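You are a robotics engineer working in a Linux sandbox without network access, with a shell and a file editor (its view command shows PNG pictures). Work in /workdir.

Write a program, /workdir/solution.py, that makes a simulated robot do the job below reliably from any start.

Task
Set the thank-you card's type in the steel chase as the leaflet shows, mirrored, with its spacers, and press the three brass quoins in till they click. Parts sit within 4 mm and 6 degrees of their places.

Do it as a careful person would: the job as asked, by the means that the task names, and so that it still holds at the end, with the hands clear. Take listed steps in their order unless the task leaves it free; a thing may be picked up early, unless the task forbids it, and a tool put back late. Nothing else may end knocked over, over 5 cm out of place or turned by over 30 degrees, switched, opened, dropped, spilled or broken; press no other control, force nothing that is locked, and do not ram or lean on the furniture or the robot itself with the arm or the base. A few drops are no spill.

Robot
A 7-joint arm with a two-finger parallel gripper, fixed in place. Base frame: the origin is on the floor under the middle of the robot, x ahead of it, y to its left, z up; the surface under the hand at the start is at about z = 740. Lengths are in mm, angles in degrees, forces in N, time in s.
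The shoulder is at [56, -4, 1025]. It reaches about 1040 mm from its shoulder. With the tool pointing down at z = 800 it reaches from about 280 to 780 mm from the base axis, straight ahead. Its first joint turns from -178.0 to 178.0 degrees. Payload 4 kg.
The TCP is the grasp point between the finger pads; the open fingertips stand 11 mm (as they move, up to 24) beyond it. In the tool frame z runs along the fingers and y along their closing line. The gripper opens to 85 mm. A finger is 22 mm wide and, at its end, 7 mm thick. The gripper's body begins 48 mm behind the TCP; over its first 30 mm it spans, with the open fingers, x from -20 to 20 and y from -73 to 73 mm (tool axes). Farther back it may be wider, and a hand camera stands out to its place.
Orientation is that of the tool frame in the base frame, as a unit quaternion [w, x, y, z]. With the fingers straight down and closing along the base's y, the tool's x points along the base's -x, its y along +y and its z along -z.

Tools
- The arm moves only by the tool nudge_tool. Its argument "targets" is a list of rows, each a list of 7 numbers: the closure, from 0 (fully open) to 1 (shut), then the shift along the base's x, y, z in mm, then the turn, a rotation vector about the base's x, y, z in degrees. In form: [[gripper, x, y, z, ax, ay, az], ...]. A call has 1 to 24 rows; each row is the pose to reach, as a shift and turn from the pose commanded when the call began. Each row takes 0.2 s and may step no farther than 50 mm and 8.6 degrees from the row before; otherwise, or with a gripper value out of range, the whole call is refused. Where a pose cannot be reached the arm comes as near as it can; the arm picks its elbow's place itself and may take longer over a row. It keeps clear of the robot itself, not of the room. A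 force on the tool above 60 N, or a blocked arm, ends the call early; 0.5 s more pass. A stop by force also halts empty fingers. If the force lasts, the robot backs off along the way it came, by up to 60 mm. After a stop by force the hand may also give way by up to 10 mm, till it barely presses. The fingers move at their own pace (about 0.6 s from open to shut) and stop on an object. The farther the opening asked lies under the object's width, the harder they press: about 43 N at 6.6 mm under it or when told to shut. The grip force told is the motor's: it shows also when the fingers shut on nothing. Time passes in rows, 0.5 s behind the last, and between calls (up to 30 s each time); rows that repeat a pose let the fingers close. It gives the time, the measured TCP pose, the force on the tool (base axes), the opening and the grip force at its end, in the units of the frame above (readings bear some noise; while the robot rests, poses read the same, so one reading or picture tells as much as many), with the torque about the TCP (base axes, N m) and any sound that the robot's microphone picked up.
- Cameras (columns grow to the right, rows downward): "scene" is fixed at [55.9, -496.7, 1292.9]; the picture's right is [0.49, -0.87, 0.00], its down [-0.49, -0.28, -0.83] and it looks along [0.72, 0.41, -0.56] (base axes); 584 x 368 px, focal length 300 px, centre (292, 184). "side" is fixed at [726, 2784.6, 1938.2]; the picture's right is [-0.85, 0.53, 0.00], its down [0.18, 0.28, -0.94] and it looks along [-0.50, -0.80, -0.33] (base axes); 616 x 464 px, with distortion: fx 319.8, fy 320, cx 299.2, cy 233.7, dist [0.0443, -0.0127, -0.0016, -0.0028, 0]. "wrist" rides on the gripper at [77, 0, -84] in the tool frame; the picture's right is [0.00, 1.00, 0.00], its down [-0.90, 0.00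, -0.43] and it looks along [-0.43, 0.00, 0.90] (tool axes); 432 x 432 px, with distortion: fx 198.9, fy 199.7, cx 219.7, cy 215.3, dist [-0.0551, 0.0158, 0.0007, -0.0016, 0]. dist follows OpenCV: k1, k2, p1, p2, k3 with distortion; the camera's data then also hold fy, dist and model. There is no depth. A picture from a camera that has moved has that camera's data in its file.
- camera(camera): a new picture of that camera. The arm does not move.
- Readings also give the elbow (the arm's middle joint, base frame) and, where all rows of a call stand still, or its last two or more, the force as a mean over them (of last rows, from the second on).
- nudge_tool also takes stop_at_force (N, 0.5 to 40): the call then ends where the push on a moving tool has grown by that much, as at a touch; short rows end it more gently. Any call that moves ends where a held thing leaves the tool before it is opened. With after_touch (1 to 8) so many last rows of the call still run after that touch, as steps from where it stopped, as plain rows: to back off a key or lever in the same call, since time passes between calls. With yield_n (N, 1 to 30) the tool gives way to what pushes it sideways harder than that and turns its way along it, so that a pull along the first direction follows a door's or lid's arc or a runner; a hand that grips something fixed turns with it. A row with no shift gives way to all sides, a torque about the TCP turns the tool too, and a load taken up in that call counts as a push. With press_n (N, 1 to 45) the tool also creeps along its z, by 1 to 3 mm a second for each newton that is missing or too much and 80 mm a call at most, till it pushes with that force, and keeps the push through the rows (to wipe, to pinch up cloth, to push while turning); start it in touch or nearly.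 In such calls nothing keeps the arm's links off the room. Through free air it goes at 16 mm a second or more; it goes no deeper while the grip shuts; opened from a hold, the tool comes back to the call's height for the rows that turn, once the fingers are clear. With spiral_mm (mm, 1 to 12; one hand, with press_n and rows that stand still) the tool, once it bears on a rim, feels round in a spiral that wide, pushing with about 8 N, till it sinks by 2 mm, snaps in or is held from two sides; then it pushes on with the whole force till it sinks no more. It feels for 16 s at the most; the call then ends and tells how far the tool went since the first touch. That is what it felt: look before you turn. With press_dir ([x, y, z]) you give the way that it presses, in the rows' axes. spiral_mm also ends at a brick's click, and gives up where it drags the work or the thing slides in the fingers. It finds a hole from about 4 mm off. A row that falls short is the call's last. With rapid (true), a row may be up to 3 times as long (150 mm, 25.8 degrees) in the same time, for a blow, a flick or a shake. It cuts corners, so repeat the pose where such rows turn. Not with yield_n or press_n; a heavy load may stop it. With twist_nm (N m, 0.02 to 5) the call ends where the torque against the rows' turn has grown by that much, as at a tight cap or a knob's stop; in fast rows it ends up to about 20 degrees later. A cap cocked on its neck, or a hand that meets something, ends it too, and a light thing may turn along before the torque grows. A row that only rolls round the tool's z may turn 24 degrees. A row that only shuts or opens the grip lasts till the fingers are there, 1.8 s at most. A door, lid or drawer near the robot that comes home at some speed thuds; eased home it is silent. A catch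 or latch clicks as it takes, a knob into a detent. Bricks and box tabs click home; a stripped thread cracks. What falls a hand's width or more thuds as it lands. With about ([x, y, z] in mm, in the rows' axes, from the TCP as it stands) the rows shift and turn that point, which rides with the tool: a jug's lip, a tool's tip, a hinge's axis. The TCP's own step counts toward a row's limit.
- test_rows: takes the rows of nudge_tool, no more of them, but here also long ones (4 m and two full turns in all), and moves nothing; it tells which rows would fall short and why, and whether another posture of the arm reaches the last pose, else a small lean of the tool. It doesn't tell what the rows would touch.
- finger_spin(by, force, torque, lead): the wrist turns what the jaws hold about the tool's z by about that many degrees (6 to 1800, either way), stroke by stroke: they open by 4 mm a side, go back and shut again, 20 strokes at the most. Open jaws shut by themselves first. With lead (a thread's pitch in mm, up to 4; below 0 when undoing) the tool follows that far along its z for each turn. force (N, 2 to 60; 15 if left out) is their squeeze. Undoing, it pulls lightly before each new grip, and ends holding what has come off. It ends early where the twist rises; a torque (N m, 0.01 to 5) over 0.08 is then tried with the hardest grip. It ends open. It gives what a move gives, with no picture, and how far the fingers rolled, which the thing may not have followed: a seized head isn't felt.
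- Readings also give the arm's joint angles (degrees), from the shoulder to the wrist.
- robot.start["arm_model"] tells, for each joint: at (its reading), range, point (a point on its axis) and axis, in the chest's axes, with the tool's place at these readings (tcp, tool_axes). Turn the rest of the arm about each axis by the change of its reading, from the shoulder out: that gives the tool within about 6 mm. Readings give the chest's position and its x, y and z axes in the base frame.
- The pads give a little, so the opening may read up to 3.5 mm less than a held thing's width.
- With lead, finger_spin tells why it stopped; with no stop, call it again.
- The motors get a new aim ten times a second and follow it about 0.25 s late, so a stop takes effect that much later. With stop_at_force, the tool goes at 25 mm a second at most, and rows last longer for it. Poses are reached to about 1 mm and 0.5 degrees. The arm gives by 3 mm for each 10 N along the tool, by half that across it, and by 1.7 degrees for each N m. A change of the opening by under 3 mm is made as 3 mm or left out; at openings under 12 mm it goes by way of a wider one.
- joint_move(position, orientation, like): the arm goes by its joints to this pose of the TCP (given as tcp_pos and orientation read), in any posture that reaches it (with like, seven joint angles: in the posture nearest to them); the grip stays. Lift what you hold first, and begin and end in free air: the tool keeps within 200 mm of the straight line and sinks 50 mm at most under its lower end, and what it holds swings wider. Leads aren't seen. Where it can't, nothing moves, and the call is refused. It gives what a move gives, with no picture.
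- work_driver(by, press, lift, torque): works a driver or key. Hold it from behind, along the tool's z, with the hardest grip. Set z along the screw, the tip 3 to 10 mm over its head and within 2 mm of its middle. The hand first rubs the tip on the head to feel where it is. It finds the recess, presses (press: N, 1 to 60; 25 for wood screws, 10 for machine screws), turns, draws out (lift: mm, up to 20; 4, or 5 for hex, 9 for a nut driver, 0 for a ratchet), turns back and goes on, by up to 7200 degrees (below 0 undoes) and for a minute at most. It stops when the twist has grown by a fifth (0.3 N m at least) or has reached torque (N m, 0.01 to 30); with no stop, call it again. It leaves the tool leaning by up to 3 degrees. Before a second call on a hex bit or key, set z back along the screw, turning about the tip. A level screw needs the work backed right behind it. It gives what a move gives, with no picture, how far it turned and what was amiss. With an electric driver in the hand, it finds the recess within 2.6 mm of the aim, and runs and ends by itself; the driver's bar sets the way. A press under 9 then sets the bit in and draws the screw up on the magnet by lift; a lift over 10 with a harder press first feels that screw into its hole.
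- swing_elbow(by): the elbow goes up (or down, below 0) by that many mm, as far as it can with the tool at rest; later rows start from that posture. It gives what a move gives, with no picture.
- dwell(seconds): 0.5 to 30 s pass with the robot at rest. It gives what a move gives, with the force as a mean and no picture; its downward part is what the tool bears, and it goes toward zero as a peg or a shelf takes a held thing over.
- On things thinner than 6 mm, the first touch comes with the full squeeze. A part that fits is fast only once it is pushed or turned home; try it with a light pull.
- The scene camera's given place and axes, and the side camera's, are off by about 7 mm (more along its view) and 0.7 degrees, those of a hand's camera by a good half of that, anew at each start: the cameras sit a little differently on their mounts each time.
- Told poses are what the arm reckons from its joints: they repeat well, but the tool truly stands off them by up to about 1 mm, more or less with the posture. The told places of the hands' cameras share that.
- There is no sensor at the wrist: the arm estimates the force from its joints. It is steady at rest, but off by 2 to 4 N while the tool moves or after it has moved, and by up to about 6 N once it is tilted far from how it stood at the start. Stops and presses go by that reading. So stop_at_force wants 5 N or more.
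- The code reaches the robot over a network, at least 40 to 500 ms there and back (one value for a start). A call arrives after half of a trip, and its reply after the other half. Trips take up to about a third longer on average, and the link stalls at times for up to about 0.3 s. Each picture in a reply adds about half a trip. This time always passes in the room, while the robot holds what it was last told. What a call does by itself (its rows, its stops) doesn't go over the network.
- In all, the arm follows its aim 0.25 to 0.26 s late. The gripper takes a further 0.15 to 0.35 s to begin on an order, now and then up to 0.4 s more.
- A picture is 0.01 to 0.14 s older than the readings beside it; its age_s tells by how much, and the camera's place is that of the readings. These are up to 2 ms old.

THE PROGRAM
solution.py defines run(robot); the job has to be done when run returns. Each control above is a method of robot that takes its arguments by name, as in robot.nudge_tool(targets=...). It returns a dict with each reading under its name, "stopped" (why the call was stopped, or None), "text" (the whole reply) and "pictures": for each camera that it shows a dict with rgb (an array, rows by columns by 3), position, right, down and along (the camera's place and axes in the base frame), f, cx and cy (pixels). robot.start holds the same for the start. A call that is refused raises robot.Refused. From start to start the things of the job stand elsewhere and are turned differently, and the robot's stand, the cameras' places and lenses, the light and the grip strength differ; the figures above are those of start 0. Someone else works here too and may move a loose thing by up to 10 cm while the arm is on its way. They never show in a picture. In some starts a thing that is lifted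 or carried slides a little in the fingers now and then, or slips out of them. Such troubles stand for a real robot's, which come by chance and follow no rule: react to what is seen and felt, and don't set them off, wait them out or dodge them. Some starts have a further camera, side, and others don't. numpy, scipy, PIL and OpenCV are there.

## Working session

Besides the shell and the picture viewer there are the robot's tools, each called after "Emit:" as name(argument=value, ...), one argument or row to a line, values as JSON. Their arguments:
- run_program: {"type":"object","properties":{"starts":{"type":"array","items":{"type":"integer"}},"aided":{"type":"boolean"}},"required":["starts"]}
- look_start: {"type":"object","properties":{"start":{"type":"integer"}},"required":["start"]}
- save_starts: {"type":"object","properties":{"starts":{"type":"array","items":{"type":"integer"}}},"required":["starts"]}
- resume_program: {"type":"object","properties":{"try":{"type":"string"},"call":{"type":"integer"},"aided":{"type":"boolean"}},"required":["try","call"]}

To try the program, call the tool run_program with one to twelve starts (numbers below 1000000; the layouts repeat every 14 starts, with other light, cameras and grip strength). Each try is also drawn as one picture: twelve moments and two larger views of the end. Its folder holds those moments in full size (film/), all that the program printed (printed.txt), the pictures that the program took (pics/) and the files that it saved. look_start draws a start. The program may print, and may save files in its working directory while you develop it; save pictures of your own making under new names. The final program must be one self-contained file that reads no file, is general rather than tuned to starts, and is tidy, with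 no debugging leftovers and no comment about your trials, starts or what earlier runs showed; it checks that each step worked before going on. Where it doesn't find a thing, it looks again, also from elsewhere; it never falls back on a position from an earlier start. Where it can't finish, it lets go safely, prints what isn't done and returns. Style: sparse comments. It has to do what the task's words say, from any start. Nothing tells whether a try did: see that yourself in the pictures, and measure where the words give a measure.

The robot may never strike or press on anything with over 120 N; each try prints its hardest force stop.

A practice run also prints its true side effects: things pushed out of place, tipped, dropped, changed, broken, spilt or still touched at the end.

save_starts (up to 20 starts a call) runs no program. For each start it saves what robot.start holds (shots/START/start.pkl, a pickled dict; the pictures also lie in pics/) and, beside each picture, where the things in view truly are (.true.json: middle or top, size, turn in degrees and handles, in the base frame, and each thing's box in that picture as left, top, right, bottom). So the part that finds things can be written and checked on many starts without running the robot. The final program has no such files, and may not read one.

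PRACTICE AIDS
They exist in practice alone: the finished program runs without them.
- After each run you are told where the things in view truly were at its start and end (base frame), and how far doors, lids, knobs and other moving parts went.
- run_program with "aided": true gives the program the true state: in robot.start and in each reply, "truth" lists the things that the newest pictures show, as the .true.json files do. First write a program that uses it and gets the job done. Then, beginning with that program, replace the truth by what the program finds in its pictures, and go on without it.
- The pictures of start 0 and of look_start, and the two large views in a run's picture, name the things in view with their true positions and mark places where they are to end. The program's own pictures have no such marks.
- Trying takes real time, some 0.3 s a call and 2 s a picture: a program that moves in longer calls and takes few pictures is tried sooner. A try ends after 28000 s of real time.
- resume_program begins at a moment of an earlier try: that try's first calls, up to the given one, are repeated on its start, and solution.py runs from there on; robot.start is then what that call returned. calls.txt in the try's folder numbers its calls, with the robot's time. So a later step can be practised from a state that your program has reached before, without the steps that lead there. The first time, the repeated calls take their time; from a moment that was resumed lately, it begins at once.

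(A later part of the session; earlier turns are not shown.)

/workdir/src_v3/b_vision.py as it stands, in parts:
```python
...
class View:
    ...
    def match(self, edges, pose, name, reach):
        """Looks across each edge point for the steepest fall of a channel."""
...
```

Emit:
run_program(
  starts=[59,60,61,62,63,64,65,66],
)

```text
start 59: the program ran to its end; ended at 1058 s after 737 calls; force stops 0; side effects: none; picture: runs/029_start59/film.png
truly, at the start (base frame, mm): steel chase middle [452.0, -22.0, 749.0], turned -178.0 degrees; wide dark spacer middle [579.0, -302.0, 747.0], turned -11.0 degrees; narrow dark spacer middle [712.0, -150.0, 747.0], turned 3.0 degrees; wide pale spacer middle [772.0, -399.0, 747.0], turned 33.0 degrees; letter t type middle [754.0, 113.0, 752.0], turned 108.0 degrees; letter h type middle [599.0, 272.0, 752.0], turned -109.0 degrees; letter a type middle [801.0, -2.0, 752.0], turned 140.0 degrees; letter n type middle [788.0, 180.0, 752.0], turned -151.0 degrees; letter k type middle [510.0, 161.0, 752.0], turned -83.0 degrees; narrow pale spacer middle [607.0, -216.0, 747.0], turned 9.0 degrees; heart ornament middle [582.0, 156.0, 752.0], turned -58.0 degrees; letter y type middle [585.0, 437.0, 752.0], turned 122.0 degrees; letter o type middle [443.0, 374.0, 752.0], turned 93.0 degrees; letter u type middle [440.0, 472.0, 752.0], turned 68.0 degrees; heart ornament middle [414.0, 273.0, 752.0], turned -152.0 degrees; narrow pale spacer middle [590.0, -399.0, 747.0], turned 8.0 degrees
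truly, at the end (base frame, mm): steel chase middle [452.0, -22.0, 749.0], turned -178.0 degrees; wide dark spacer middle [544.0, -19.0, 751.0], turned -88.0 degrees; narrow dark spacer middle [372.0, -25.0, 751.0], turned -88.0 degrees; wide pale spacer middle [458.0, -89.0, 751.0], turned 2.0 degrees; letter t type middle [396.0, -53.0, 756.0], turned -178.0 degrees; letter h type middle [425.0, -52.0, 756.0], turned -178.0 degrees; letter a type middle [457.0, -51.0, 756.0], turned -178.0 degrees; letter n type middle [489.0, -50.0, 756.0], turned -178.0 degrees; letter k type middle [518.0, -49.0, 756.0], turned -178.0 degrees; narrow pale spacer middle [456.0, -22.0, 751.0], turned 2.0 degrees; heart ornament middle [395.0, 6.0, 756.0], turned -178.0 degrees; letter y type middle [425.0, 7.0, 756.0], turned -178.0 degrees; letter o type middle [457.0, 8.0, 756.0], turned 2.0 degrees; letter u type middle [487.0, 9.0, 756.0], turned -178.0 degrees; heart ornament middle [516.0, 10.0, 756.0], turned -178.0 degrees; narrow pale spacer middle [454.0, 37.0, 751.0], turned 2.0 degrees
setback 102.0 the arm stopped: stopped in row 6: the force on the tool changed by as much as was asked; 
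setback 111.0 a finger came down on something
setback 176.4 the wide pale spacer slipped out
setback 233.8 the K slipped out
setback 585.6 the narrow pale spacer slipped out
setback 607.6 the fingers missed the narrow pale spacer
setback 691.6 the narrow pale spacer lies on its side
setback 738.1 the narrow pale spacer slipped out
setback 812.9 the arm stopped: it fell short
setback 817.1 the arm stopped: it fell short
setback 821.3 the arm stopped: it fell short
setback 825.1 the arm stopped: it fell short
setback 829.0 the arm stopped: it fell short
setback 832.7 the arm stopped: it fell short
setback 836.4 the arm stopped: it fell short
setback 840.1 the arm stopped: it fell short
setback 844.2 the arm stopped: it fell short
setback 848.4 the arm stopped: it fell short
The form is set and its three quoins have clicked.

start 60: the program ran to its end; ended at 1039 s after 630 calls; force stops 0; side effects: none; picture: runs/029_start60/film.png
truly, at the start (base frame, mm): steel chase middle [624.0, -151.0, 749.0], turned -90.0 degrees; wide dark spacer middle [598.0, -441.0, 747.0], turned 3.0 degrees; narrow dark spacer middle [647.0, -308.0, 747.0], turned 3.0 degrees; wide pale spacer middle [519.0, -682.0, 747.0], turned 29.0 degrees; letter t type middle [634.0, 210.0, 752.0], turned 178.0 degrees; letter h type middle [373.0, 109.0, 752.0], turned 40.0 degrees; letter a type middle [654.0, 304.0, 752.0], turned 90.0 degrees; letter n type middle [780.0, 101.0, 752.0], turned 27.0 degrees; letter k type middle [593.0, 93.0, 752.0], turned -1.0 degrees; narrow pale spacer middle [598.0, -374.0, 747.0], turned -10.0 degrees; heart ornament middle [442.0, 39.0, 752.0], turned 18.0 degrees; letter y type middle [444.0, -71.0, 752.0], turned 171.0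 degrees; letter o type middle [694.0, 88.0, 752.0], turned 84.0 degrees; letter u type middle [474.0, 122.0, 752.0], turned -83.0 degrees; heart ornament middle [573.0, 210.0, 752.0], turned 149.0 degrees; narrow pale spacer middle [395.0, -313.0, 747.0], turned -114.0 degrees
truly, at the end (base frame, mm): steel chase middle [624.0, -151.0, 749.0], turned -90.0 degrees; wide dark spacer middle [625.0, -59.0, 751.0], turned 0.0 degrees; narrow dark spacer middle [625.0, -231.0, 751.0], turned 0.0 degrees; wide pale spacer middle [692.0, -147.0, 751.0], turned 90.0 degrees; letter t type middle [654.0, -208.0, 756.0], turned -90.0 degrees; letter h type middle [654.0, -178.0, 756.0], turned -90.0 degrees; letter a type middle [654.0, -146.0, 756.0], turned -90.0 degrees; letter n type middle [654.0, -115.0, 756.0], turned -90.0 degrees; letter k type middle [654.0, -85.0, 756.0], turned -90.0 degrees; narrow pale spacer middle [624.0, -147.0, 751.0], turned -90.0 degrees; heart ornament middle [595.0, -86.0, 756.0], turned -90.0 degrees; letter y type middle [595.0, -176.0, 756.0], turned -90.0 degrees; letter o type middle [595.0, -145.0, 756.0], turned 90.0 degrees; letter u type middle [595.0, -115.0, 756.0], turned -90.0 degrees; heart ornament middle [595.0, -207.0, 756.0], turned -90.0 degrees; narrow pale spacer middle [565.0, -147.0, 751.0], turned -90.0 degrees
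setback 110.2 the wide dark spacer slipped out
setback 140.2 the wide dark spacer slipped out
setback 172.1 the wide dark spacer slipped out
setback 251.1 the fingers missed the wide pale spacer
setback 594.0 the Y slipped out
setback 641.0 the heart slipped out
setback 918.1 the quoin slipped out
setback 940.0 the quoin slipped out
setback 971.8 the quoin slipped out
The form is set and its three quoins have clicked.

start 61: the program ran to its end; ended at 690 s after 448 calls; force stops 0; side effects: none; picture: runs/029_start61/film.png
truly, at the start (base frame, mm): steel chase middle [636.0, 14.0, 749.0], turned -84.0 degrees; wide dark spacer middle [618.0, -292.0, 747.0], turned 1.0 degrees; narrow dark spacer middle [696.0, -237.0, 747.0], turned -171.0 degrees; wide pale spacer middle [571.0, -485.0, 747.0], turned -165.0 degrees; letter t type middle [721.0, 204.0, 752.0], turned 44.0 degrees; letter h type middle [621.0, 419.0, 752.0], turned 137.0 degrees; letter a type middle [582.0, 303.0, 752.0], turned 23.0 degrees; letter n type middle [448.0, 29.0, 752.0], turned -33.0 degrees; letter k type middle [725.0, 270.0, 752.0], turned -142.0 degrees; narrow pale spacer middle [385.0, -28.0, 747.0], turned -82.0 degrees; heart ornament middle [372.0, 205.0, 752.0], turned 13.0 degrees; letter y type middle [684.0, 349.0, 752.0], turned -8.0 degrees; letter o type middle [627.0, 208.0, 752.0], turned -176.0 degrees; letter u type middle [440.0, 93.0, 752.0], turned 87.0 degrees; heart ornament middle [357.0, 369.0, 752.0], turned -101.0 degrees; narrow pale spacer middle [493.0, -362.0, 747.0], turned -24.0 degrees
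truly, at the end (base frame, mm): steel chase middle [636.0, 14.0, 749.0], turned -84.0 degrees; wide dark spacer middle [628.0, 106.0, 751.0], turned 6.0 degrees; narrow dark spacer middle [657.0, -154.0, 747.0], turned -166.0 degrees; wide pale spacer middle [703.0, 25.0, 751.0], turned 96.0 degrees; letter t type middle [671.0, -40.0, 756.0], turned -84.0 degrees; letter h type middle [668.0, -11.0, 756.0], turned 96.0 degrees; letter a type middle [665.0, 22.0, 756.0], turned -84.0 degrees; letter n type middle [662.0, 53.0, 756.0], turned -84.0 degrees; letter k type middle [659.0, 82.0, 756.0], turned -84.0 degrees; narrow pale spacer middle [636.0, 18.0, 751.0], turned -84.0 degrees; heart ornament middle [600.0, 76.0, 756.0], turned -85.0 degrees; letter y type middle [457.0, -41.0, 752.0], turned -117.0 degrees; letter o type middle [605.0, 16.0, 756.0], turned 96.0 degrees; letter u type middle [602.0, 47.0, 756.0], turned -84.0 degrees; heart ornament middle [357.0, 369.0, 752.0], turned -101.0 degrees; narrow pale spacer middle [493.0, -361.0, 747.0], turned -24.0 degrees
setback 140.2 the wide pale spacer slipped out
setback 466.6 the Y slipped out
setback 568.5 the arm stopped: it fell short
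setback 574.3 the arm stopped: it fell short
setback 579.5 the arm stopped: it fell short
setback 585.1 the arm stopped: it fell short
setback 590.4 the arm stopped: it fell short
setback 595.6 the arm stopped: it fell short
setback 600.7 the arm stopped: it fell short
setback 605.8 the arm stopped: it fell short
setback 610.8 the arm stopped: it fell short
setback 615.9 the arm stopped: it fell short
setback 620.9 the arm stopped: it fell short
setback 626.1 the arm stopped: it fell short
setback 632.8 the arm stopped: it fell short
setback 638.4 the arm stopped: it fell short
setback 643.6 the arm stopped: it fell short
Stopped: the arm stopped: it fell short.
setback 649.0 the arm stopped: it fell short
setback 654.5 the arm stopped: it fell short
setback 660.1 the arm stopped: it fell short
Not set: Y, heart, narrow pale spacer, narrow dark spacer, quoin, quoin, quoin.

start 62: the program ran to its end; ended at 914 s after 587 calls; force stops 0; side effects: none; picture: runs/029_start62/film.png
truly, at the start (base frame, mm): steel chase middle [627.0, -146.0, 749.0], turned -90.0 degrees; wide dark spacer middle [790.0, -485.0, 747.0], turned -175.0 degrees; narrow dark spacer middle [413.0, -326.0, 747.0], turned -20.0 degrees; wide pale spacer middle [757.0, -606.0, 747.0], turned -11.0 degrees; letter t type middle [709.0, 266.0, 752.0], turned -29.0 degrees; letter h type middle [526.0, 155.0, 752.0], turned -147.0 degrees; letter a type middle [665.0, 141.0, 752.0], turned -172.0 degrees; letter n type middle [525.0, 228.0, 752.0], turned -16.0 degrees; letter k type middle [522.0, 63.0, 752.0], turned 10.0 degrees; narrow pale spacer middle [640.0, -349.0, 747.0], turned -164.0 degrees; heart ornament middle [374.0, -61.0, 752.0], turned -61.0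 degrees; letter y type middle [678.0, 53.0, 752.0], turned -114.0 degrees; letter o type middle [602.0, 196.0, 752.0], turned -19.0 degrees; letter u type middle [610.0, 352.0, 752.0], turned -172.0 degrees; heart ornament middle [766.0, 19.0, 752.0], turned 171.0 degrees; narrow pale spacer middle [551.0, -543.0, 747.0], turned 5.0 degrees
truly, at the end (base frame, mm): steel chase middle [627.0, -146.0, 749.0], turned -90.0 degrees; wide dark spacer middle [628.0, -54.0, 751.0], turned 180.0 degrees; narrow dark spacer middle [628.0, -225.0, 751.0], turned 0.0 degrees; wide pale spacer middle [694.0, -142.0, 751.0], turned -90.0 degrees; letter t type middle [656.0, -203.0, 756.0], turned -90.0 degrees; letter h type middle [656.0, -174.0, 756.0], turned 90.0 degrees; letter a type middle [656.0, -142.0, 756.0], turned -90.0 degrees; letter n type middle [656.0, -110.0, 756.0], turned 90.0 degrees; letter k type middle [656.0, -80.0, 756.0], turned -90.0 degrees; narrow pale spacer middle [627.0, -141.0, 751.0], turned 90.0 degrees; heart ornament middle [597.0, -80.0, 756.0], turned -90.0 degrees; letter y type middle [597.0, -171.0, 756.0], turned -90.0 degrees; letter o type middle [597.0, -140.0, 756.0], turned -90.0 degrees; letter u type middle [597.0, -109.0, 756.0], turned -90.0 degrees; heart ornament middle [597.0, -202.0, 756.0], turned -90.0 degrees; narrow pale spacer middle [568.0, -141.0, 751.0], turned -90.0 degrees
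setback 213.7 the K slipped out
setback 294.5 the N slipped out
setback 334.5 the fingers missed the N
setback 463.6 the T slipped out
The form is set and its three quoins have clicked.

start 63: the program ran to its end; ended at 981 s after 591 calls; force stops 0; side effects: none; picture: runs/029_start63/film.png
truly, at the start (base frame, mm): steel chase middle [550.0, -62.0, 749.0], turned -171.0 degrees; wide dark spacer middle [639.0, -346.0, 747.0], turned -4.0 degrees; narrow dark spacer middle [606.0, -252.0, 747.0], turned 0.0 degrees; wide pale spacer middle [656.0, -566.0, 747.0], turned -107.0 degrees; letter t type middle [438.0, 412.0, 752.0], turned -67.0 degrees; letter h type middle [743.0, 392.0, 752.0], turned -12.0 degrees; letter a type middle [576.0, 193.0, 752.0], turned -158.0 degrees; letter n type middle [482.0, 259.0, 752.0], turned -175.0 degrees; letter k type middle [735.0, -144.0, 752.0], turned 148.0 degrees; narrow pale spacer middle [612.0, -292.0, 747.0], turned -1.0 degrees; heart ornament middle [769.0, 146.0, 752.0], turned 0.0 degrees; letter y type middle [781.0, 59.0, 752.0], turned -12.0 degrees; letter o type middle [585.0, 385.0, 752.0], turned 166.0 degrees; letter u type middle [494.0, 129.0, 752.0], turned 34.0 degrees; heart ornament middle [664.0, 157.0, 752.0], turned -54.0 degrees; narrow pale spacer middle [646.0, -412.0, 747.0], turned 17.0 degrees
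truly, at the end (base frame, mm): steel chase middle [550.0, -62.0, 749.0], turned -171.0 degrees; wide dark spacer middle [641.0, -49.0, 751.0], turned -81.0 degrees; narrow dark spacer middle [471.0, -76.0, 751.0], turned -81.0 degrees; wide pale spacer middle [565.0, -129.0, 751.0], turned 9.0 degrees; letter t type middle [498.0, -101.0, 756.0], turned -171.0 degrees; letter h type middle [527.0, -96.0, 756.0], turned 9.0 degrees; letter a type middle [559.0, -91.0, 756.0], turned -171.0 degrees; letter n type middle [590.0, -86.0, 756.0], turned -171.0 degrees; letter k type middle [619.0, -82.0, 756.0], turned -171.0 degrees; narrow pale spacer middle [554.0, -62.0, 751.0], turned 9.0 degrees; heart ornament middle [490.0, -42.0, 756.0], turned -171.0 degrees; letter y type middle [520.0, -37.0, 756.0], turned -171.0 degrees; letter o type middle [552.0, -32.0, 756.0], turned -171.0 degrees; letter u type middle [581.0, -28.0, 756.0], turned -171.0 degrees; heart ornament middle [610.0, -23.0, 756.0], turned -171.0 degrees; narrow pale spacer middle [545.0, -4.0, 751.0], turned 9.0 degrees
setback 174.8 the wide pale spacer slipped out
setback 357.8 the narrow pale spacer slipped out
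setback 718.8 the narrow dark spacer slipped out
setback 745.8 the fingers missed the narrow dark spacer
The form is set and its three quoins have clicked.

start 64: the program ran to its end; ended at 1109 s after 592 calls; force stops 0; side effects: none; picture: runs/029_start64/film.png
truly, at the start (base frame, mm): steel chase middle [510.0, -46.0, 749.0], turned -91.0 degrees; wide dark spacer middle [692.0, -333.0, 747.0], turned 3.0 degrees; narrow dark spacer middle [730.0, -150.0, 747.0], turned 42.0 degrees; wide pale spacer middle [650.0, -603.0, 747.0], turned -9.0 degrees; letter t type middle [576.0, 343.0, 752.0], turned -177.0 degrees; letter h type middle [361.0, 242.0, 752.0], turned -148.0 degrees; letter a type middle [682.0, 144.0, 752.0], turned 129.0 degrees; letter n type middle [676.0, 254.0, 752.0], turned 118.0 degrees; letter k type middle [507.0, 313.0, 752.0], turned 91.0 degrees; narrow pale spacer middle [774.0, -543.0, 747.0], turned -76.0 degrees; heart ornament middle [780.0, 149.0, 752.0], turned -32.0 degrees; letter y type middle [702.0, -38.0, 752.0], turned 66.0 degrees; letter o type middle [788.0, 61.0, 752.0], turned 178.0 degrees; letter u type middle [392.0, 144.0, 752.0], turned -134.0 degrees; heart ornament middle [593.0, 168.0, 752.0], turned -156.0 degrees; narrow pale spacer middle [522.0, -432.0, 747.0], turned -40.0 degrees
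truly, at the end (base frame, mm): steel chase middle [510.0, -46.0, 749.0], turned -91.0 degrees; wide dark spacer middle [511.0, 46.0, 751.0], turned -1.0 degrees; narrow dark spacer middle [510.0, -125.0, 751.0], turned -1.0 degrees; wide pale spacer middle [577.0, -42.0, 751.0], turned -91.0 degrees; letter t type middle [539.0, -103.0, 756.0], turned -91.0 degrees; letter h type middle [539.0, -74.0, 756.0], turned 89.0 degrees; letter a type middle [539.0, -41.0, 756.0], turned -91.0 degrees; letter n type middle [540.0, -10.0, 756.0], turned -91.0 degrees; letter k type middle [540.0, 19.0, 756.0], turned -91.0 degrees; narrow pale spacer middle [451.0, -41.0, 751.0], turned -91.0 degrees; heart ornament middle [480.0, -101.0, 756.0], turned -91.0 degrees; letter y type middle [480.0, -71.0, 756.0], turned -91.0 degrees; letter o type middle [480.0, -39.0, 756.0], turned 89.0 degrees; letter u type middle [481.0, -9.0, 756.0], turned -91.0 degrees; heart ornament middle [481.0, 20.0, 756.0], turned -91.0 degrees; narrow pale spacer middle [510.0, -41.0, 751.0], turned -91.0 degrees
setback 240.5 the K slipped out
setback 276.6 the K slipped out
setback 359.2 the N slipped out
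setback 709.2 the Y slipped out
The form is set and its three quoins have clicked.

start 65: the program ran to its end; ended at 912 s after 582 calls; force stops 0; side effects: none; picture: runs/029_start65/film.png
truly, at the start (base frame, mm): steel chase middle [446.0, 41.0, 749.0], turned 3.0 degrees; wide dark spacer middle [829.0, -314.0, 747.0], turned 93.0 degrees; narrow dark spacer middle [664.0, -103.0, 747.0], turned 84.0 degrees; wide pale spacer middle [545.0, -536.0, 747.0], turned 131.0 degrees; letter t type middle [639.0, 394.0, 752.0], turned -76.0 degrees; letter h type middle [392.0, 400.0, 752.0], turned 142.0 degrees; letter a type middle [788.0, 319.0, 752.0], turned 122.0 degrees; letter n type middle [628.0, 139.0, 752.0], turned 53.0 degrees; letter k type middle [687.0, 306.0, 752.0], turned 62.0 degrees; narrow pale spacer middle [539.0, -278.0, 747.0], turned -2.0 degrees; heart ornament middle [528.0, 398.0, 752.0], turned -96.0 degrees; letter y type middle [793.0, 22.0, 752.0], turned -95.0 degrees; letter o type middle [540.0, 219.0, 752.0], turned 32.0 degrees; letter u type middle [515.0, 535.0, 752.0], turned 9.0 degrees; heart ornament middle [710.0, 166.0, 752.0], turned -166.0 degrees; narrow pale spacer middle [482.0, -218.0, 747.0], turned 17.0 degrees
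truly, at the end (base frame, mm): steel chase middle [446.0, 41.0, 749.0], turned 3.0 degrees; wide dark spacer middle [354.0, 37.0, 751.0], turned -87.0 degrees; narrow dark spacer middle [525.0, 45.0, 751.0], turned -87.0 degrees; wide pale spacer middle [438.0, 108.0, 751.0], turned -177.0 degrees; letter t type middle [501.0, 73.0, 756.0], turned 2.0 degrees; letter h type middle [472.0, 71.0, 756.0], turned -177.0 degrees; letter a type middle [440.0, 70.0, 756.0], turned 3.0 degrees; letter n type middle [408.0, 68.0, 756.0], turned 3.0 degrees; letter k type middle [379.0, 67.0, 756.0], turned 3.0 degrees; narrow pale spacer middle [441.0, 40.0, 751.0], turned 3.0 degrees; heart ornament middle [382.0, 8.0, 756.0], turned 3.0 degrees; letter y type middle [472.0, 12.0, 756.0], turned 3.0 degrees; letter o type middle [441.0, 11.0, 756.0], turned 3.0 degrees; letter u type middle [411.0, 9.0, 756.0], turned 3.0 degrees; heart ornament middle [503.0, 13.0, 756.0], turned 3.0 degrees; narrow pale spacer middle [444.0, -19.0, 751.0], turned 2.0 degrees
setback 240.0 the N slipped out
setback 268.0 the N slipped out
setback 386.5 the T slipped out
setback 405.0 the T slipped out
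setback 866.1 the quoin slipped out
The form is set and its three quoins have clicked.

start 66: the program ran to its end; ended at 994 s after 624 calls; force stops 0; side effects: none; picture: runs/029_start66/film.png
truly, at the start (base frame, mm): steel chase middle [638.0, -164.0, 749.0], turned -87.0 degrees; wide dark spacer middle [541.0, -492.0, 747.0], turned -175.0 degrees; narrow dark spacer middle [627.0, -337.0, 747.0], turned -169.0 degrees; wide pale spacer middle [705.0, -536.0, 747.0], turned 65.0 degrees; letter t type middle [526.0, 291.0, 752.0], turned -33.0 degrees; letter h type middle [707.0, 93.0, 752.0], turned -170.0 degrees; letter a type middle [642.0, 23.0, 752.0], turned 118.0 degrees; letter n type middle [509.0, 89.0, 752.0], turned 31.0 degrees; letter k type middle [418.0, -189.0, 752.0], turned 159.0 degrees; narrow pale spacer middle [432.0, -375.0, 747.0], turned 156.0 degrees; heart ornament middle [620.0, 247.0, 752.0], turned -162.0 degrees; letter y type middle [488.0, 181.0, 752.0], turned -40.0 degrees; letter o type middle [397.0, -90.0, 752.0], turned 58.0 degrees; letter u type middle [764.0, 23.0, 752.0], turned 42.0 degrees; heart ornament middle [561.0, 159.0, 752.0], turned -152.0 degrees; narrow pale spacer middle [796.0, -515.0, 747.0], turned 100.0 degrees
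truly, at the end (base frame, mm): steel chase middle [638.0, -164.0, 749.0], turned -87.0 degrees; wide dark spacer middle [633.0, -72.0, 751.0], turned -177.0 degrees; narrow dark spacer middle [643.0, -243.0, 751.0], turned -177.0 degrees; wide pale spacer middle [705.0, -156.0, 751.0], turned 93.0 degrees; letter t type middle [671.0, -220.0, 756.0], turned -87.0 degrees; letter h type middle [669.0, -190.0, 756.0], turned 93.0 degrees; letter a type middle [667.0, -158.0, 756.0], turned -87.0 degrees; letter n type middle [665.0, -126.0, 756.0], turned -87.0 degrees; letter k type middle [664.0, -97.0, 756.0], turned -87.0 degrees; narrow pale spacer middle [638.0, -160.0, 751.0], turned 93.0 degrees; heart ornament middle [612.0, -222.0, 756.0], turned -87.0 degrees; letter y type middle [610.0, -191.0, 756.0], turned -87.0 degrees; letter o type middle [608.0, -159.0, 756.0], turned -87.0 degrees; letter u type middle [606.0, -129.0, 756.0], turned -87.0 degrees; heart ornament middle [605.0, -101.0, 756.0], turned -87.0 degrees; narrow pale spacer middle [579.0, -163.0, 751.0], turned 93.0 degrees
setback 183.8 the K slipped out
setback 195.2 the fingers missed the K
setback 222.0 the K slipped out
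setback 269.8 the N slipped out
setback 319.3 the A slipped out
setback 395.8 the H slipped out
setback 414.1 the H slipped out
setback 458.9 the T slipped out
setback 686.8 the narrow pale spacer slipped out
setback 882.5 the quoin slipped out
The form is set and its three quoins have clicked.
```

```bash
cd /workdir && for r in 029_start61 029_start59; do echo "## $r"; grep -m1 -B6 -A9 "SETBACK.*fell short" runs/$r/dev.txt | cut -c1-420; done
```

```text
## 029_start61
   . 562.3 1  [457.6 -66.5 772.4] err [-0 0.2 -0] 0.23 F [-0.5 0.5 0.9] w 42 28.7 j [-34 44 -37 114 -136 -37 119] mean force: [-0.5, 0.52, 0.79]
closed 42 42
   . pic [0.46 -0.06 -0.04] [-0.3 -0.01 -0]
gripped [0.25 -0.26] 0.35 0.8
   . 563.9 3  [457.8 -66.5 812.4] err [-0.6 0 0.7] 0.3 F [-0.3 1 -0.8] w 42 28.9 j [-38 40 -42 112 -141 -43 124] 
   . 568.5 21  [603.4 -20.7 812.5] err [-114.7 -11.3 -0.7] 35.42 F [-0.4 1.6 0] w 42 28.8 j [-41 97 -114 107 -90 -115 175] out of reach, approached as far as the arm can: row 16 (row 16: joint 6, 7 at its end (1 is at the shoulder); short by 15.0 mm and 6.0 degrees)
SETBACK 568.5 the arm stopped: it fell short 
   . 569.5 2  [488.7 -32 822.6] err [-0.4 -0.7 0.4] 0.1 F [-0.5 2 0.4] w 42 29.1 j [-42 94 -113 106 -93 -113 175] 
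   . 571 6  [488.3 -32.7 1000.3] err [-1.6 2.1 -59.2] 0.56 F [-0.5 0.1 -0.3] w 42 28.8 j [-40 81 -120 98 -105 -118 175] out of reach, approached as far as the arm can: row 5 (row 5: joint 6, 7 at its end (1 is at the shoulder); short by 30.0 mm and 0.0 degrees)
   . elbow [-40.3 80.6 -119.9 98.2 -104.9 -117.5 175.2] [486.7 -30.6 941.1]
   . elbow [-40.3 80.6 -119.9 98.3 -104.9 -117.5 175.2] [486.7 -30.6 940.8]
   . 574.3 6  [458.3 -41.3 812.5] err [1.1 0.8 10.9] 0.82 F [-0.6 2.2 1] w 42 29.2 j [-43 96 -117 112 -94 -117 175] out of reach, approached as far as the arm can: row 6 (row 6: joint 6, 7 at its end (1 is at the shoulder); short by 11.0 mm and 1.0 degrees)
SETBACK 574.3 the arm stopped: it fell short 
   . 575 1  [459.4 -40.5 823.4] err [0.1 0 0.3] 0 F [-0.6 2.1 1] w 42 28.7 j [-43 96 -117 112 -94 -117 175] mean force: [-0.52, 2.12, 1.05]
   . 576.4 6  [459.5 -40.5 1000.3] err [-1.6 1.3 -69] 0.23 F [0.6 0.9 0.2] w 42 29.2 j [-43 82 -121 104 -107 -117 176] out of reach, approached as far as the arm can: row 4 (row 4: joint 6, 7 at its end (1 is at the shoulder); short by 11.0 mm and 0.0 degrees)
   . elbow [-43 81.6 -120.9 104 -107.2 -117.4 175.7] [457.9 -39.2 931.3]
## 029_start59
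   . pic [-0.55 0.12 0.12] [0.14 0.04 0.24]
gripped [-0.1 -0.01] 0.2 1
   . 810.6 3  [711.8 -149.3 809.1] err [-0.6 -0.3 -0.4] 0.19 F [0.3 -0.9 -1.4] w 16.7 24.6 j [-174 -79 -95 46 -78 94 43] 
   . elbow [-174.5 -78.6 -95.3 45.9 -78.2 94.2 43.2] [711.2 -149.6 808.7]
   . elbow [-175.3 -75.3 -105.1 46 -69.1 89.7 42.2] [711.3 -149.8 808.4]
   . 812.9 22  [361.5 -24.8 809.2] err [359.8 -121.9 -1.2] 87.27 F [-1.4 -2.6 0.6] w 16.7 24.9 j [-175 -81 -89 42 -85 97 37] out of reach, approached as far as the arm can: row 1 (row 1: joint 1 at its end (1 is at the shoulder); short by 6.0 mm and 2.0 degrees)
SETBACK 812.9 the arm stopped: it fell short 
   . 813.8 2  [721.3 -146.7 824.6] err [-0.1 0.4 -3.7] 0 F [-0.1 -1.2 0.4] w 16.7 24.6 j [-176 -80 -88 42 -84 98 37] out of reach, approached as far as the arm can: row 2 (row 2: joint 1 at its end (1 is at the shoulder); short by 4.0 mm and 0.0 degrees)
   . 814.5 10  [567.6 -112.4 1000.6] err [152.7 -32.1 -168.4] 0 F [-0.3 -0.2 -0.1] w 16.7 25 j [-176 -79 -88 41 -84 99 37] out of reach, approached as far as the arm can: row 1 (row 1: joint 1 at its end (1 is at the shoulder); short by 5.0 mm and 0.0 degrees)
   . elbow [-175.5 -79.2 -88.3 41.3 -84 99.1 36.7] [720.3 -144.5 832.2]
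   . elbow [-175.5 -79.2 -88.3 41.2 -84 99.1 36.7] [720.5 -144.5 832.1]
   . 817.1 3  [709.6 -161.9 809.2] err [0.7 0.1 0.1] 0.38 F [-0.1 0.4 1] w 16.7 25.1 j [-175 -81 -89 46 -84 97 28] 
SETBACK 817.1 the arm stopped: it fell short 
   . 818 2  [710.3 -161.8 824.6] err [-0.5 1 -4.6] 0.46 F [0.6 0.6 -0.2] w 16.7 25 j [-175 -80 -88 46 -84 98 28] out of reach, approached as far as the arm can: row 2 (row 2: joint 1 at its end (1 is at the shoulder); short by 5.0 mm and 0.0 degrees)
   . 818.8 9  [564.7 -124.9 1000.6] err [145.8 -34.3 -168.9] 0.11 F [-0.8 -1.6 1.2] w 16.7 25.1 j [-175 -81 -84 45 -88 100 28] out of reach, approached as far as the arm can: row 1 (row 1: joint 1 at its end (1 is at the shoulder); short by 6.0 mm and 0.0 degrees)
   . elbow [-175.4 -80.6 -83.8 44.8 -87.7 100.5 27.5] [710.5 -159.2 831.7]
```

```bash
cd /workdir && cat src/e_plan.py
```

```text
# ---------------------------------------------------------------- planning

CARRY = 40.0       # how far above the table a carried part travels
STAND_OFF = 75.0   # how far before a grasp the hand takes its last look
STANDS = ((-25, 0), (-25, 110), (65, 45), (40, -70), (-60, -110), (-150, 0))   # the camera, ahead of a point and aside
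LAY_ATTITUDES = np.array([hand(0, tilt) for tilt in range(-36, 57)] + [hand(0, 0, lean) for lean in (-57, 57)])


@dataclass
class Grasp:
    part: Part
    closed: Part        # the part as it will lie between the closed fingers
    pose: np.ndarray
    width: float
    opening: float
    cost: float
    exact: bool = False   # fit for setting the part in the chase

    def resembles(self, other):
        tips = [apply(g.pose, fingertip(g.width) * UP) for g in (self, other)]
        return apart(*tips) < 20 and abs(self.pose[:3, 1] @ other.pose[:3, 1]) > 0.8


def righting(held):
    """The hand's attitude that brings a held part nearest to upright, and the angle that is then left."""
    ups = LAY_ATTITUDES[:, 2] @ held.pose[:3, 2]
    ups = np.abs(ups) if held.kind.family == "spacer" else ups
    return LAY_ATTITUDES[np.argmax(ups)], np.degrees(np.arccos(min(1.0, ups.max())))


class Planner:
    def __init__(self, arm, bench):
        self.arm, self.bench = arm, bench
        self.tried = []   # grasps that have come to nothing

    def clearance(self, pose, opening, but=None):
        return self.bench.room(apply(pose, hand_shape(round(opening))), but)

    def stands(self, point):
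        """Poses that show a point well above the fingers, from above and from its sides."""
        arm, poses, eyes = self.arm, [], []
        bearing = arm.polar(point)[1]
        for ahead, aside in STANDS:
            for back, height in product(sorted(range(-90, 260, 20), key=lambda b: abs(b + ahead)), (215, 300)):
                eye = apply(flat(*point[:2], self.bench.table, bearing), [-back, aside, height])
                slant = np.degrees(np.arctan2(back, height))
                tries = (hand_at(eye, hand(bearing, slant + spare), CAMERA_AT) for spare in (7, -4, -15, 16))
                tries = (p for p in tries if arm.reaches(p) and arm.bend(p) > 10 and self.clearance(p, 14) > 5)
                pose = next(tries, None)
                if pose is not None:
                    if all(np.linalg.norm(eye - other) > 40 for other in eyes):
                        poses.append(pose)
                        eyes.append(eye)
                    break
        return poses

    def seats(self, slot, in_part):
        """The slot's poses, half turns included, that the hand can reach with this hold on the part."""
        arm, chase = self.arm, self.bench.chase
        poses = [slot.pose @ flat(0, 0, 0, a) for a in range(0, 360, slot.kind.period)]
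        poses = [p for p in poses if arm.reaches(chase @ shifted(p, 35 * UP) @ in_part)]
        return sorted(poses, key=lambda p: abs(arm.roll(chase @ p @ in_part)))

    def exact_grasps(self, part, slot):
        """Upright grips across the part, shallow enough for the fingertips to stay above the chase's rim."""
        arm, width = self.arm, part.kind.size[1]
        tips = 10.0 if part.kind.family == "type" else 4.5
        for half_turn in (0, 180) if not part.askew else ():
            in_part = hand_at(tips * UP, hand(half_turn), fingertip(width) * UP)
            pose, seats = part.pose @ in_part, self.seats(slot, in_part)
            if seats and arm.reaches(pose) and arm.reaches(shifted(pose, STAND_OFF * UP)):
                rolls = abs(arm.roll(pose)), abs(arm.roll(self.bench.chase @ seats[0] @ in_part))
                for spare in (14, 8):
                    yield Grasp(part, part, pose, width, width + spare, max(rolls) / 20 + (14 - spare) / 2, True)

    def rough_holds(self, part):
        """Places for the fingertips on a part in any attitude, with the part as the closing fingers square it."""
        size = np.array(part.kind.size)
        for across, axis in enumerate(part.pose[:3, :3].T):
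            if abs(axis[2]) > 0.72 or size[across] > 70:
                continue
            heading = np.degrees(np.arctan2(axis[1], axis[0])) + 90
            swing = turn("z", heading) @ turn("x", np.degrees(np.arcsin(axis[2]))) @ turn("z", -heading)
            squared = part.moved(frame(part.at, swing) @ frame(-part.at))
            lengthwise, upward = sorted({0, 1, 2} - {across}, key=lambda k: abs(squared.pose[2, k]))
            half = min(size[k] / 2 / max(0.01, abs(squared.pose[2, k])) for k in (lengthwise, upward))
            raised = (part.kind.height - size[2]) * (across == 2)
            span = np.ptp(part.corners @ along(heading - 90)) + raised
            for offset in (0, -30, 30, -55, 55) if size[lengthwise] > 100 else (0,):
                x, y, z = squared.at + offset * squared.pose[:3, lengthwise] + raised / 2 * squared.pose[:3, 2]
                # A part that is to be rolled over sideways has to stand out well beyond the fingertips.
                heights = ((z - half + 3, 20 * (across == 2)), (z + half - (5 if across == 2 else 8), 6),
                           (self.bench.table + RIM + 1.3, 8), (self.bench.table + TYPE_TOP + 1.3, 8))
                for (tips, cost), half_turn in product(heights, (0, 180)):
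                    if z - half + 2.9 < tips < z + half - 3.5:
                        cost += abs(offset) / 7 + 8 * (size[across] > 50) + 30 * abs(axis[2])
                        yield flat(x, y, tips, heading + half_turn), squared, size[across] + raised, span, cost
        if part.kind is QUOIN and part.tilt < 25:
            for half_turn in (0, 180):
                yield flat(*apply(part.pose, 16.5 * UP), yaw_of(part.pose) + half_turn), part, KNOB[1], KNOB[1], 14

    def rough_grasps(self, part):
        """Grips for moving a part, tilted and askew as far parts need them."""
        arm = self.arm
        for place, squared, width, span, base_cost in self.rough_holds(part):
            skews = (0,) if part.askew or place[2, 3] > part.pose[2, 3] + 4 else (0, -15, 15, -30, 30)
            for tilt, skew in product((0, 15, 25, 35, 43, 50, -15, -25, -35), skews):
                centre = place @ flat(0, 0, 0, skew)
                pose = centre @ hand_at(0 * UP, hand(0, tilt), [-11 * np.sign(tilt), 0, fingertip(width)])
                if arm.reaches(pose) and arm.reaches(pose @ frame(-STAND_OFF * UP)):
                    closed = squared.moved(centre @ inverse(place))
                    cost = 20 + base_cost + abs(tilt) / 3 + abs(skew) * max(part.kind.size) / 200
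                    cost += abs(arm.roll(pose)) / 15
                    if part.askew:
                        cost += righting(closed.moved(inverse(pose)))[1]
                    for spare in (14, 6):
                        opening = span + spare + abs(np.sin(np.radians(skew))) * (40 + width / 2)
                        if opening <= OPEN:
                            tightness = (14 - spare) / (1 if part.askew else 1.5)
                            yield Grasp(part, closed, pose, width, opening, cost + tightness)

    def cheapest(self, grasps, limit):
        best, aim = None, self.arm.aim
        for grasp in sorted(grasps, key=lambda g: g.cost):
            if grasp.cost >= limit:
                break
            room = self.clearance(grasp.pose, grasp.opening, grasp.part)
            grasp.cost += 2 * max(0, 6 - room) + 12 * max(0, 1.5 - room) + angle_between(grasp.pose, aim) / 60
            grasp.cost += 30 * sum(grasp.resembles(other) for other in self.tried)
            if grasp.cost < limit and room > -3:
                best, limit = grasp, grasp.cost
        return best

    def best_grasp(self, part, slot):
        exact = self.cheapest(self.exact_grasps(part, slot), 45)
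        if exact and exact.cost < 24:
            return exact
        return self.cheapest(self.rough_grasps(part), exact.cost if exact else 300) or exact

    def free_spot(self, slot):
        """The tool's pose for laying the held part down where it can be taken again for its slot."""
        arm, bench, held = self.arm, self.bench, self.arm.held
        attitude, left = righting(held)
        lying = held.moved(frame(rotation=attitude))
        lowest = min(lying.corners[:, 2].min(), (hand_shape(round(arm.width + 2)) @ attitude[2]).min())
        outline = np.vstack([np.linspace(a, b, 12 if apart(a, b) > 70 else 3)
                             for a, b in combinations(lying.corners, 2)])
        now = held.moved(arm.pose).at
        options = []
        for radius, bearing, roll in product(range(340, 700, 30), range(-70, 71, 4), range(-140, 141, 35)):
            spot = flat(*arm.spot(radius, bearing, bench.table - lowest), bearing + roll) @ flat(*-lying.at[:2], 0, 0)
            tool = spot @ frame(rotation=attitude)
            if arm.reaches(tool) and arm.stretch(tool) > 380:
                cost = apart(spot[:3, 3], now) / 30 + abs(roll - arm.roll(arm.pose)) / 12
                options.append((cost + np.clip(14 - arm.bend(tool), 0, 20), spot, tool))
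        best, best_cost = None, np.inf
        for cost, spot, tool in sorted(options, key=lambda option: option[0]):
            if cost >= best_cost:
                break
            points = apply(spot, outline) * [1, 1, 0] + (bench.table + 6) * UP
            room = bench.room(points) if bench.to_chase(points).min() > 8 else 0
            if room > 8 and bench.mat.read(bench.mat.inside, points).min() > 25:
                laid = Part(held.kind, flat(*held.moved(tool).at[:2], bench.table, yaw_of(spot @ lying.pose)))
                again = [g.cost + 3 * max(0, 12 - self.clearance(g.pose, g.opening))
                         for g in self.exact_grasps(laid, slot)]
                room = min(room, 15 + self.clearance(shifted(tool, 4 * UP), arm.width + 6))
                cost += min(again, default=200) + 3 * max(0, (32 if left < 10 else 60) - room) + 200 * (room < 17)
                if cost < best_cost:
                    best, best_cost = tool, cost
        if best is None:
            raise Setback("there is no free spot on the mat")
        return best

    def rake(self, part):
        """The pose with the fingertips behind a part that no grasp reaches."""
        arm, options = self.arm, []
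        base, size = part.box
        bearing = arm.polar(part.at)[1]
        for offset, swerve, tilt in product((0,) if size[0] < 100 else (-55, 55), (0, -20, 20), (25, 35, 45, 52)):
            point = apply(base, [offset, 0, 4])
            while part.gap_to(point) < 12 + size[2] * np.tan(np.radians(tilt)):
                point += along(bearing + swerve)
            pose = hand_at(point, hand(bearing + swerve, tilt), [-11, 0, fingertip(14)])
            if arm.reaches(pose) and self.bench.to_chase(point) > 0 and (room := self.clearance(pose, 14, part)) > -5:
                options.append((tilt + abs(swerve) / 2 - 4 * min(room, 10), pose))
        if not options:
            raise Setback(f"the {part.kind.name} is out of reach")
        return min(options, key=lambda option: option[0])[1]
```

```bash
cd /workdir && cat > jl.py <<'E'
import sys,re
run,t0,t1=sys.argv[1],float(sys.argv[2]),float(sys.argv[3]); t=0
for l in open(run+'/dev.txt'):
    m=re.match(r'   \. (\d+\.?\d*) (\d+) .*?(\[[^\]]*\]) err.* w (\S+) \S+ j (\[[^\]]*\])(.*)',l)
    if m: t=float(m[1])
    if t0<=t<=t1:
        if m: print(t,m[2],m[3],m[4],m[5],'SHORT' if 'out of reach' in l else '')
        elif l.startswith(('unwind','   . elbow','SETBACK','grasp','laid','====')): print('   ',l.strip()[:150])
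E
python3 jl.py runs/029_start61 535 563; echo; python3 jl.py runs/029_start59 765 811;  python3 jl.py runs/029_start59 843 862; grep -n "joint_move" runs/029_start61/calls.txt | tail -4
```

```text
535.2 3 [454.2 -67.2 815.6] 47.6 [9 45 -2 98 30 64 31] 
538.1 11 [454.2 -67.2 771.9] 47.6 [10 50 -1 98 32 60 28] 
539.3 1 [454.2 -67.2 771.9] 32.8 [10 50 -1 98 32 60 28] 
540.4 3 [454.2 -67.2 808.8] 32.8 [9 46 -1 98 31 64 30] 
544.6 16 [450.5 -75.1 802.6] 32.8 [-84 71 -57 115 4 29 103] 
545.5 2 [450.5 -75.1 776.6] 32.8 [-83 74 -55 115 5 27 104] 
547.4 4 [450.5 -75.1 761.1] 32.8 [-83 76 -54 114 6 27 105] 
    laid [453.54 -69.82 758.51] 0.38
549.0 1 [450.1 -75.4 762.8] 38.4 [-83 76 -54 114 6 27 105] 
550.4 4 [437.1 -97.8 781.6] 38.4 [-87 73 -56 113 6 32 105] 
    grasp Y [453.54 -69.82] 149.83 tilt 0 score 0.8 exact True cost 6.56 tilt 0 roll -20.12 skew 0 w 42 open 56 room 50.78
    . elbow [-86.8 73.3 -55.5 113.3 5.9 31.7 105.1] [437.2 -97.5 781.7]
    . elbow [-60.3 55.2 -12.6 114.2 -54.4 50.4 161.3] [437.1 -97.5 781.5]
557.2 16 [453.5 -69.8 847.4] 56.4 [-41 36 -45 111 -145 -47 126] 
    grasp Y [457.62 -66.49] 150.88 tilt 0 score 0.96 exact True cost 4.87 tilt 0 roll -19.64 skew 0 w 42 open 56 room 46.88
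558.9 3 [457.6 -66.5 789.4] 56.4 [-36 42 -39 113 -138 -40 121] 
560.5 5 [457.6 -66.5 772.4] 56.4 [-34 44 -37 114 -136 -37 119] 
562.3 1 [457.6 -66.5 772.4] 42 [-34 44 -37 114 -136 -37 119] 

767.9 5 [447.7 48.1 808.9] 16.7 [-153 -36 -146 115 -30 39 28] 
769.1 1 [450.2 48.2 797.8] 16.7 [-153 -37 -146 115 -33 38 30] 
770.7 5 [450.2 48.2 784.8] 16.7 [-151 -40 -144 115 -38 37 34] 
771.8 3 [454.4 48.4 784.8] 16.7 [-151 -40 -144 114 -38 38 34] 
772.6 1 [453.4 48.3 784.8] 16.7 [-151 -40 -144 115 -38 38 34] 
773.7 1 [453.4 48.3 784.8] 21.1 [-151 -40 -144 115 -38 38 34] 
775.1 4 [453.4 48.4 816.8] 21.1 [-148 -36 -140 113 -34 42 31] 
    . elbow [-148.5 -36.5 -140.2 113.3 -34.1 42.4 31.1] [453.3 48.6 816.5]
    . elbow [-159 -33.1 -155.6 113.7 -21.4 37.6 19.2] [453.2 48.2 815.9]
777.5 3 [442.7 47.8 872.1] 20.8 [-150 -27 -143 112 -22 47 21] 
    . elbow [-149.5 -27.4 -143 112.5 -22.4 47 21] [441.9 47.4 872]
    . elbow [-156.5 -25.6 -153.1 112.6 -16 45.2 14.7] [442.1 47.4 871.6]
780.4 3 [493.6 20.8 804.2] 84.9 [-150 -41 -145 106 -20 40 15] 
781.3 2 [493.6 20.8 783.2] 84.9 [-151 -43 -146 107 -22 37 16] 
782.9 5 [493.6 20.8 774.2] 84.9 [-151 -44 -146 107 -22 36 17] 
784.8 7 [494.2 4 774.2] 85.2 [-153 -44 -147 108 -22 35 19] 
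786.6 6 [494 10.5 789.2] 84.9 [-151 -43 -145 107 -22 37 18] 
    . elbow [-151.3 -42.8 -144.9 107.2 -21.7 37.4 18.1] [494.1 11.1 788.7]
    . elbow [-161.6 -39.5 -160.8 107.5 -3.7 34.6 1.9] [493.9 10.6 788.7]
789.4 4 [413.5 18.1 804.2] 84.9 [-149 -34 -148 122 -15 30 12] 
790.4 2 [413.5 18.1 783.2] 84.9 [-150 -36 -150 122 -17 26 13] 
791.9 5 [413.5 18.1 774.2] 84.9 [-151 -38 -151 123 -18 25 14] 
793.9 7 [414 1.3 774.2] 85.2 [-153 -38 -149 123 -20 24 19] 
795.6 6 [413.8 7.8 789.2] 84.9 [-150 -36 -147 122 -19 27 17] 
    . elbow [-149.9 -36.1 -146.9 122.4 -19.4 27.4 17.2] [413.5 8.1 788.9]
    . elbow [-166.1 -32.7 -169.2 122.9 9.8 25.4 -11.6] [413.5 7.8 788.9]
798.7 3 [443 38.3 872.1] 84.9 [-165 -24 -164 113 -9 44 9] 
    ===== narrow dark spacer 798.7
    grasp narrow dark spacer [712.23 -149.58] 2.75 tilt 0 score 0.99 exact True cost 4.19 tilt 0 roll 15.65 skew 0 w 17 open 31 room 60
    . elbow [-165.3 -24.1 -163.6 112.9 -9 44 8.6] [442.3 38.6 872.8]
    . elbow [-165.6 -24.2 -163.8 112.8 -9.1 44 8.7] [442.6 38.3 872.3]
803.3 8 [712.2 -149.6 844] 31.3 [-175 -76 -94 43 -78 97 42] 
    grasp narrow dark spacer [712.03 -149.33] 2.6 tilt 0 score 1 exact True cost 4.17 tilt 0 roll 15.49 skew 0 w 17 open 31 room 60
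805.9 3 [712 -149.3 791.5] 31.3 [-174 -80 -96 47 -79 93 44] 
807.8 6 [712 -149.3 769] 31.3 [-174 -82 -96 48 -80 91 44] 
809.0 1 [712 -149.3 769] 16.7 [-174 -82 -96 48 -80 91 44] 
810.6 3 [711.8 -149.3 809.1] 16.7 [-174 -79 -95 46 -78 94 43] 
    . elbow [-174.5 -78.6 -95.3 45.9 -78.2 94.2 43.2] [711.2 -149.6 808.7]
    . elbow [-175.3 -75.3 -105.1 46 -69.1 89.7 42.2] [711.3 -149.8 808.4]
844.2 1 [709.6 -161.9 809.5] 16.7 [-175 -81 -87 45 -86 98 27] 
    SETBACK 844.2 the arm stopped: it fell short
845.2 2 [709.8 -161.6 824.6] 16.7 [-175 -80 -90 45 -83 97 27] SHORT
846.0 9 [564.8 -124.7 1000.6] 16.7 [-176 -79 -90 44 -82 98 27] SHORT
    . elbow [-175.6 -78.7 -89.6 44.3 -82.1 98.1 27.1] [709.7 -159.2 830]
    . elbow [-175.5 -78.7 -89.6 44.3 -82.1 98.1 27.1] [709.9 -159 830.1]
848.4 3 [630.2 -140 853.3] 16.7 [-157 -74 -85 89 -86 86 54] 
    SETBACK 848.4 the arm stopped: it fell short
850.0 1 [629.8 -139.9 853.4] 24.5 [-157 -74 -85 89 -86 86 54] 
850.8 1 [629.8 -139.8 853.3] 24.5 [-157 -74 -85 89 -86 86 54] 
852.7 7 [564.9 -123.9 1000.6] 24.5 [-152 -61 -73 90 -72 96 54] 
    unwind [467.5 -99.8 1000.1] [-4 10.9 12.1 104.3 -3.3 55 3.7] None
2:2 8.9 s joint_move
429:429 688.8 s joint_move
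```

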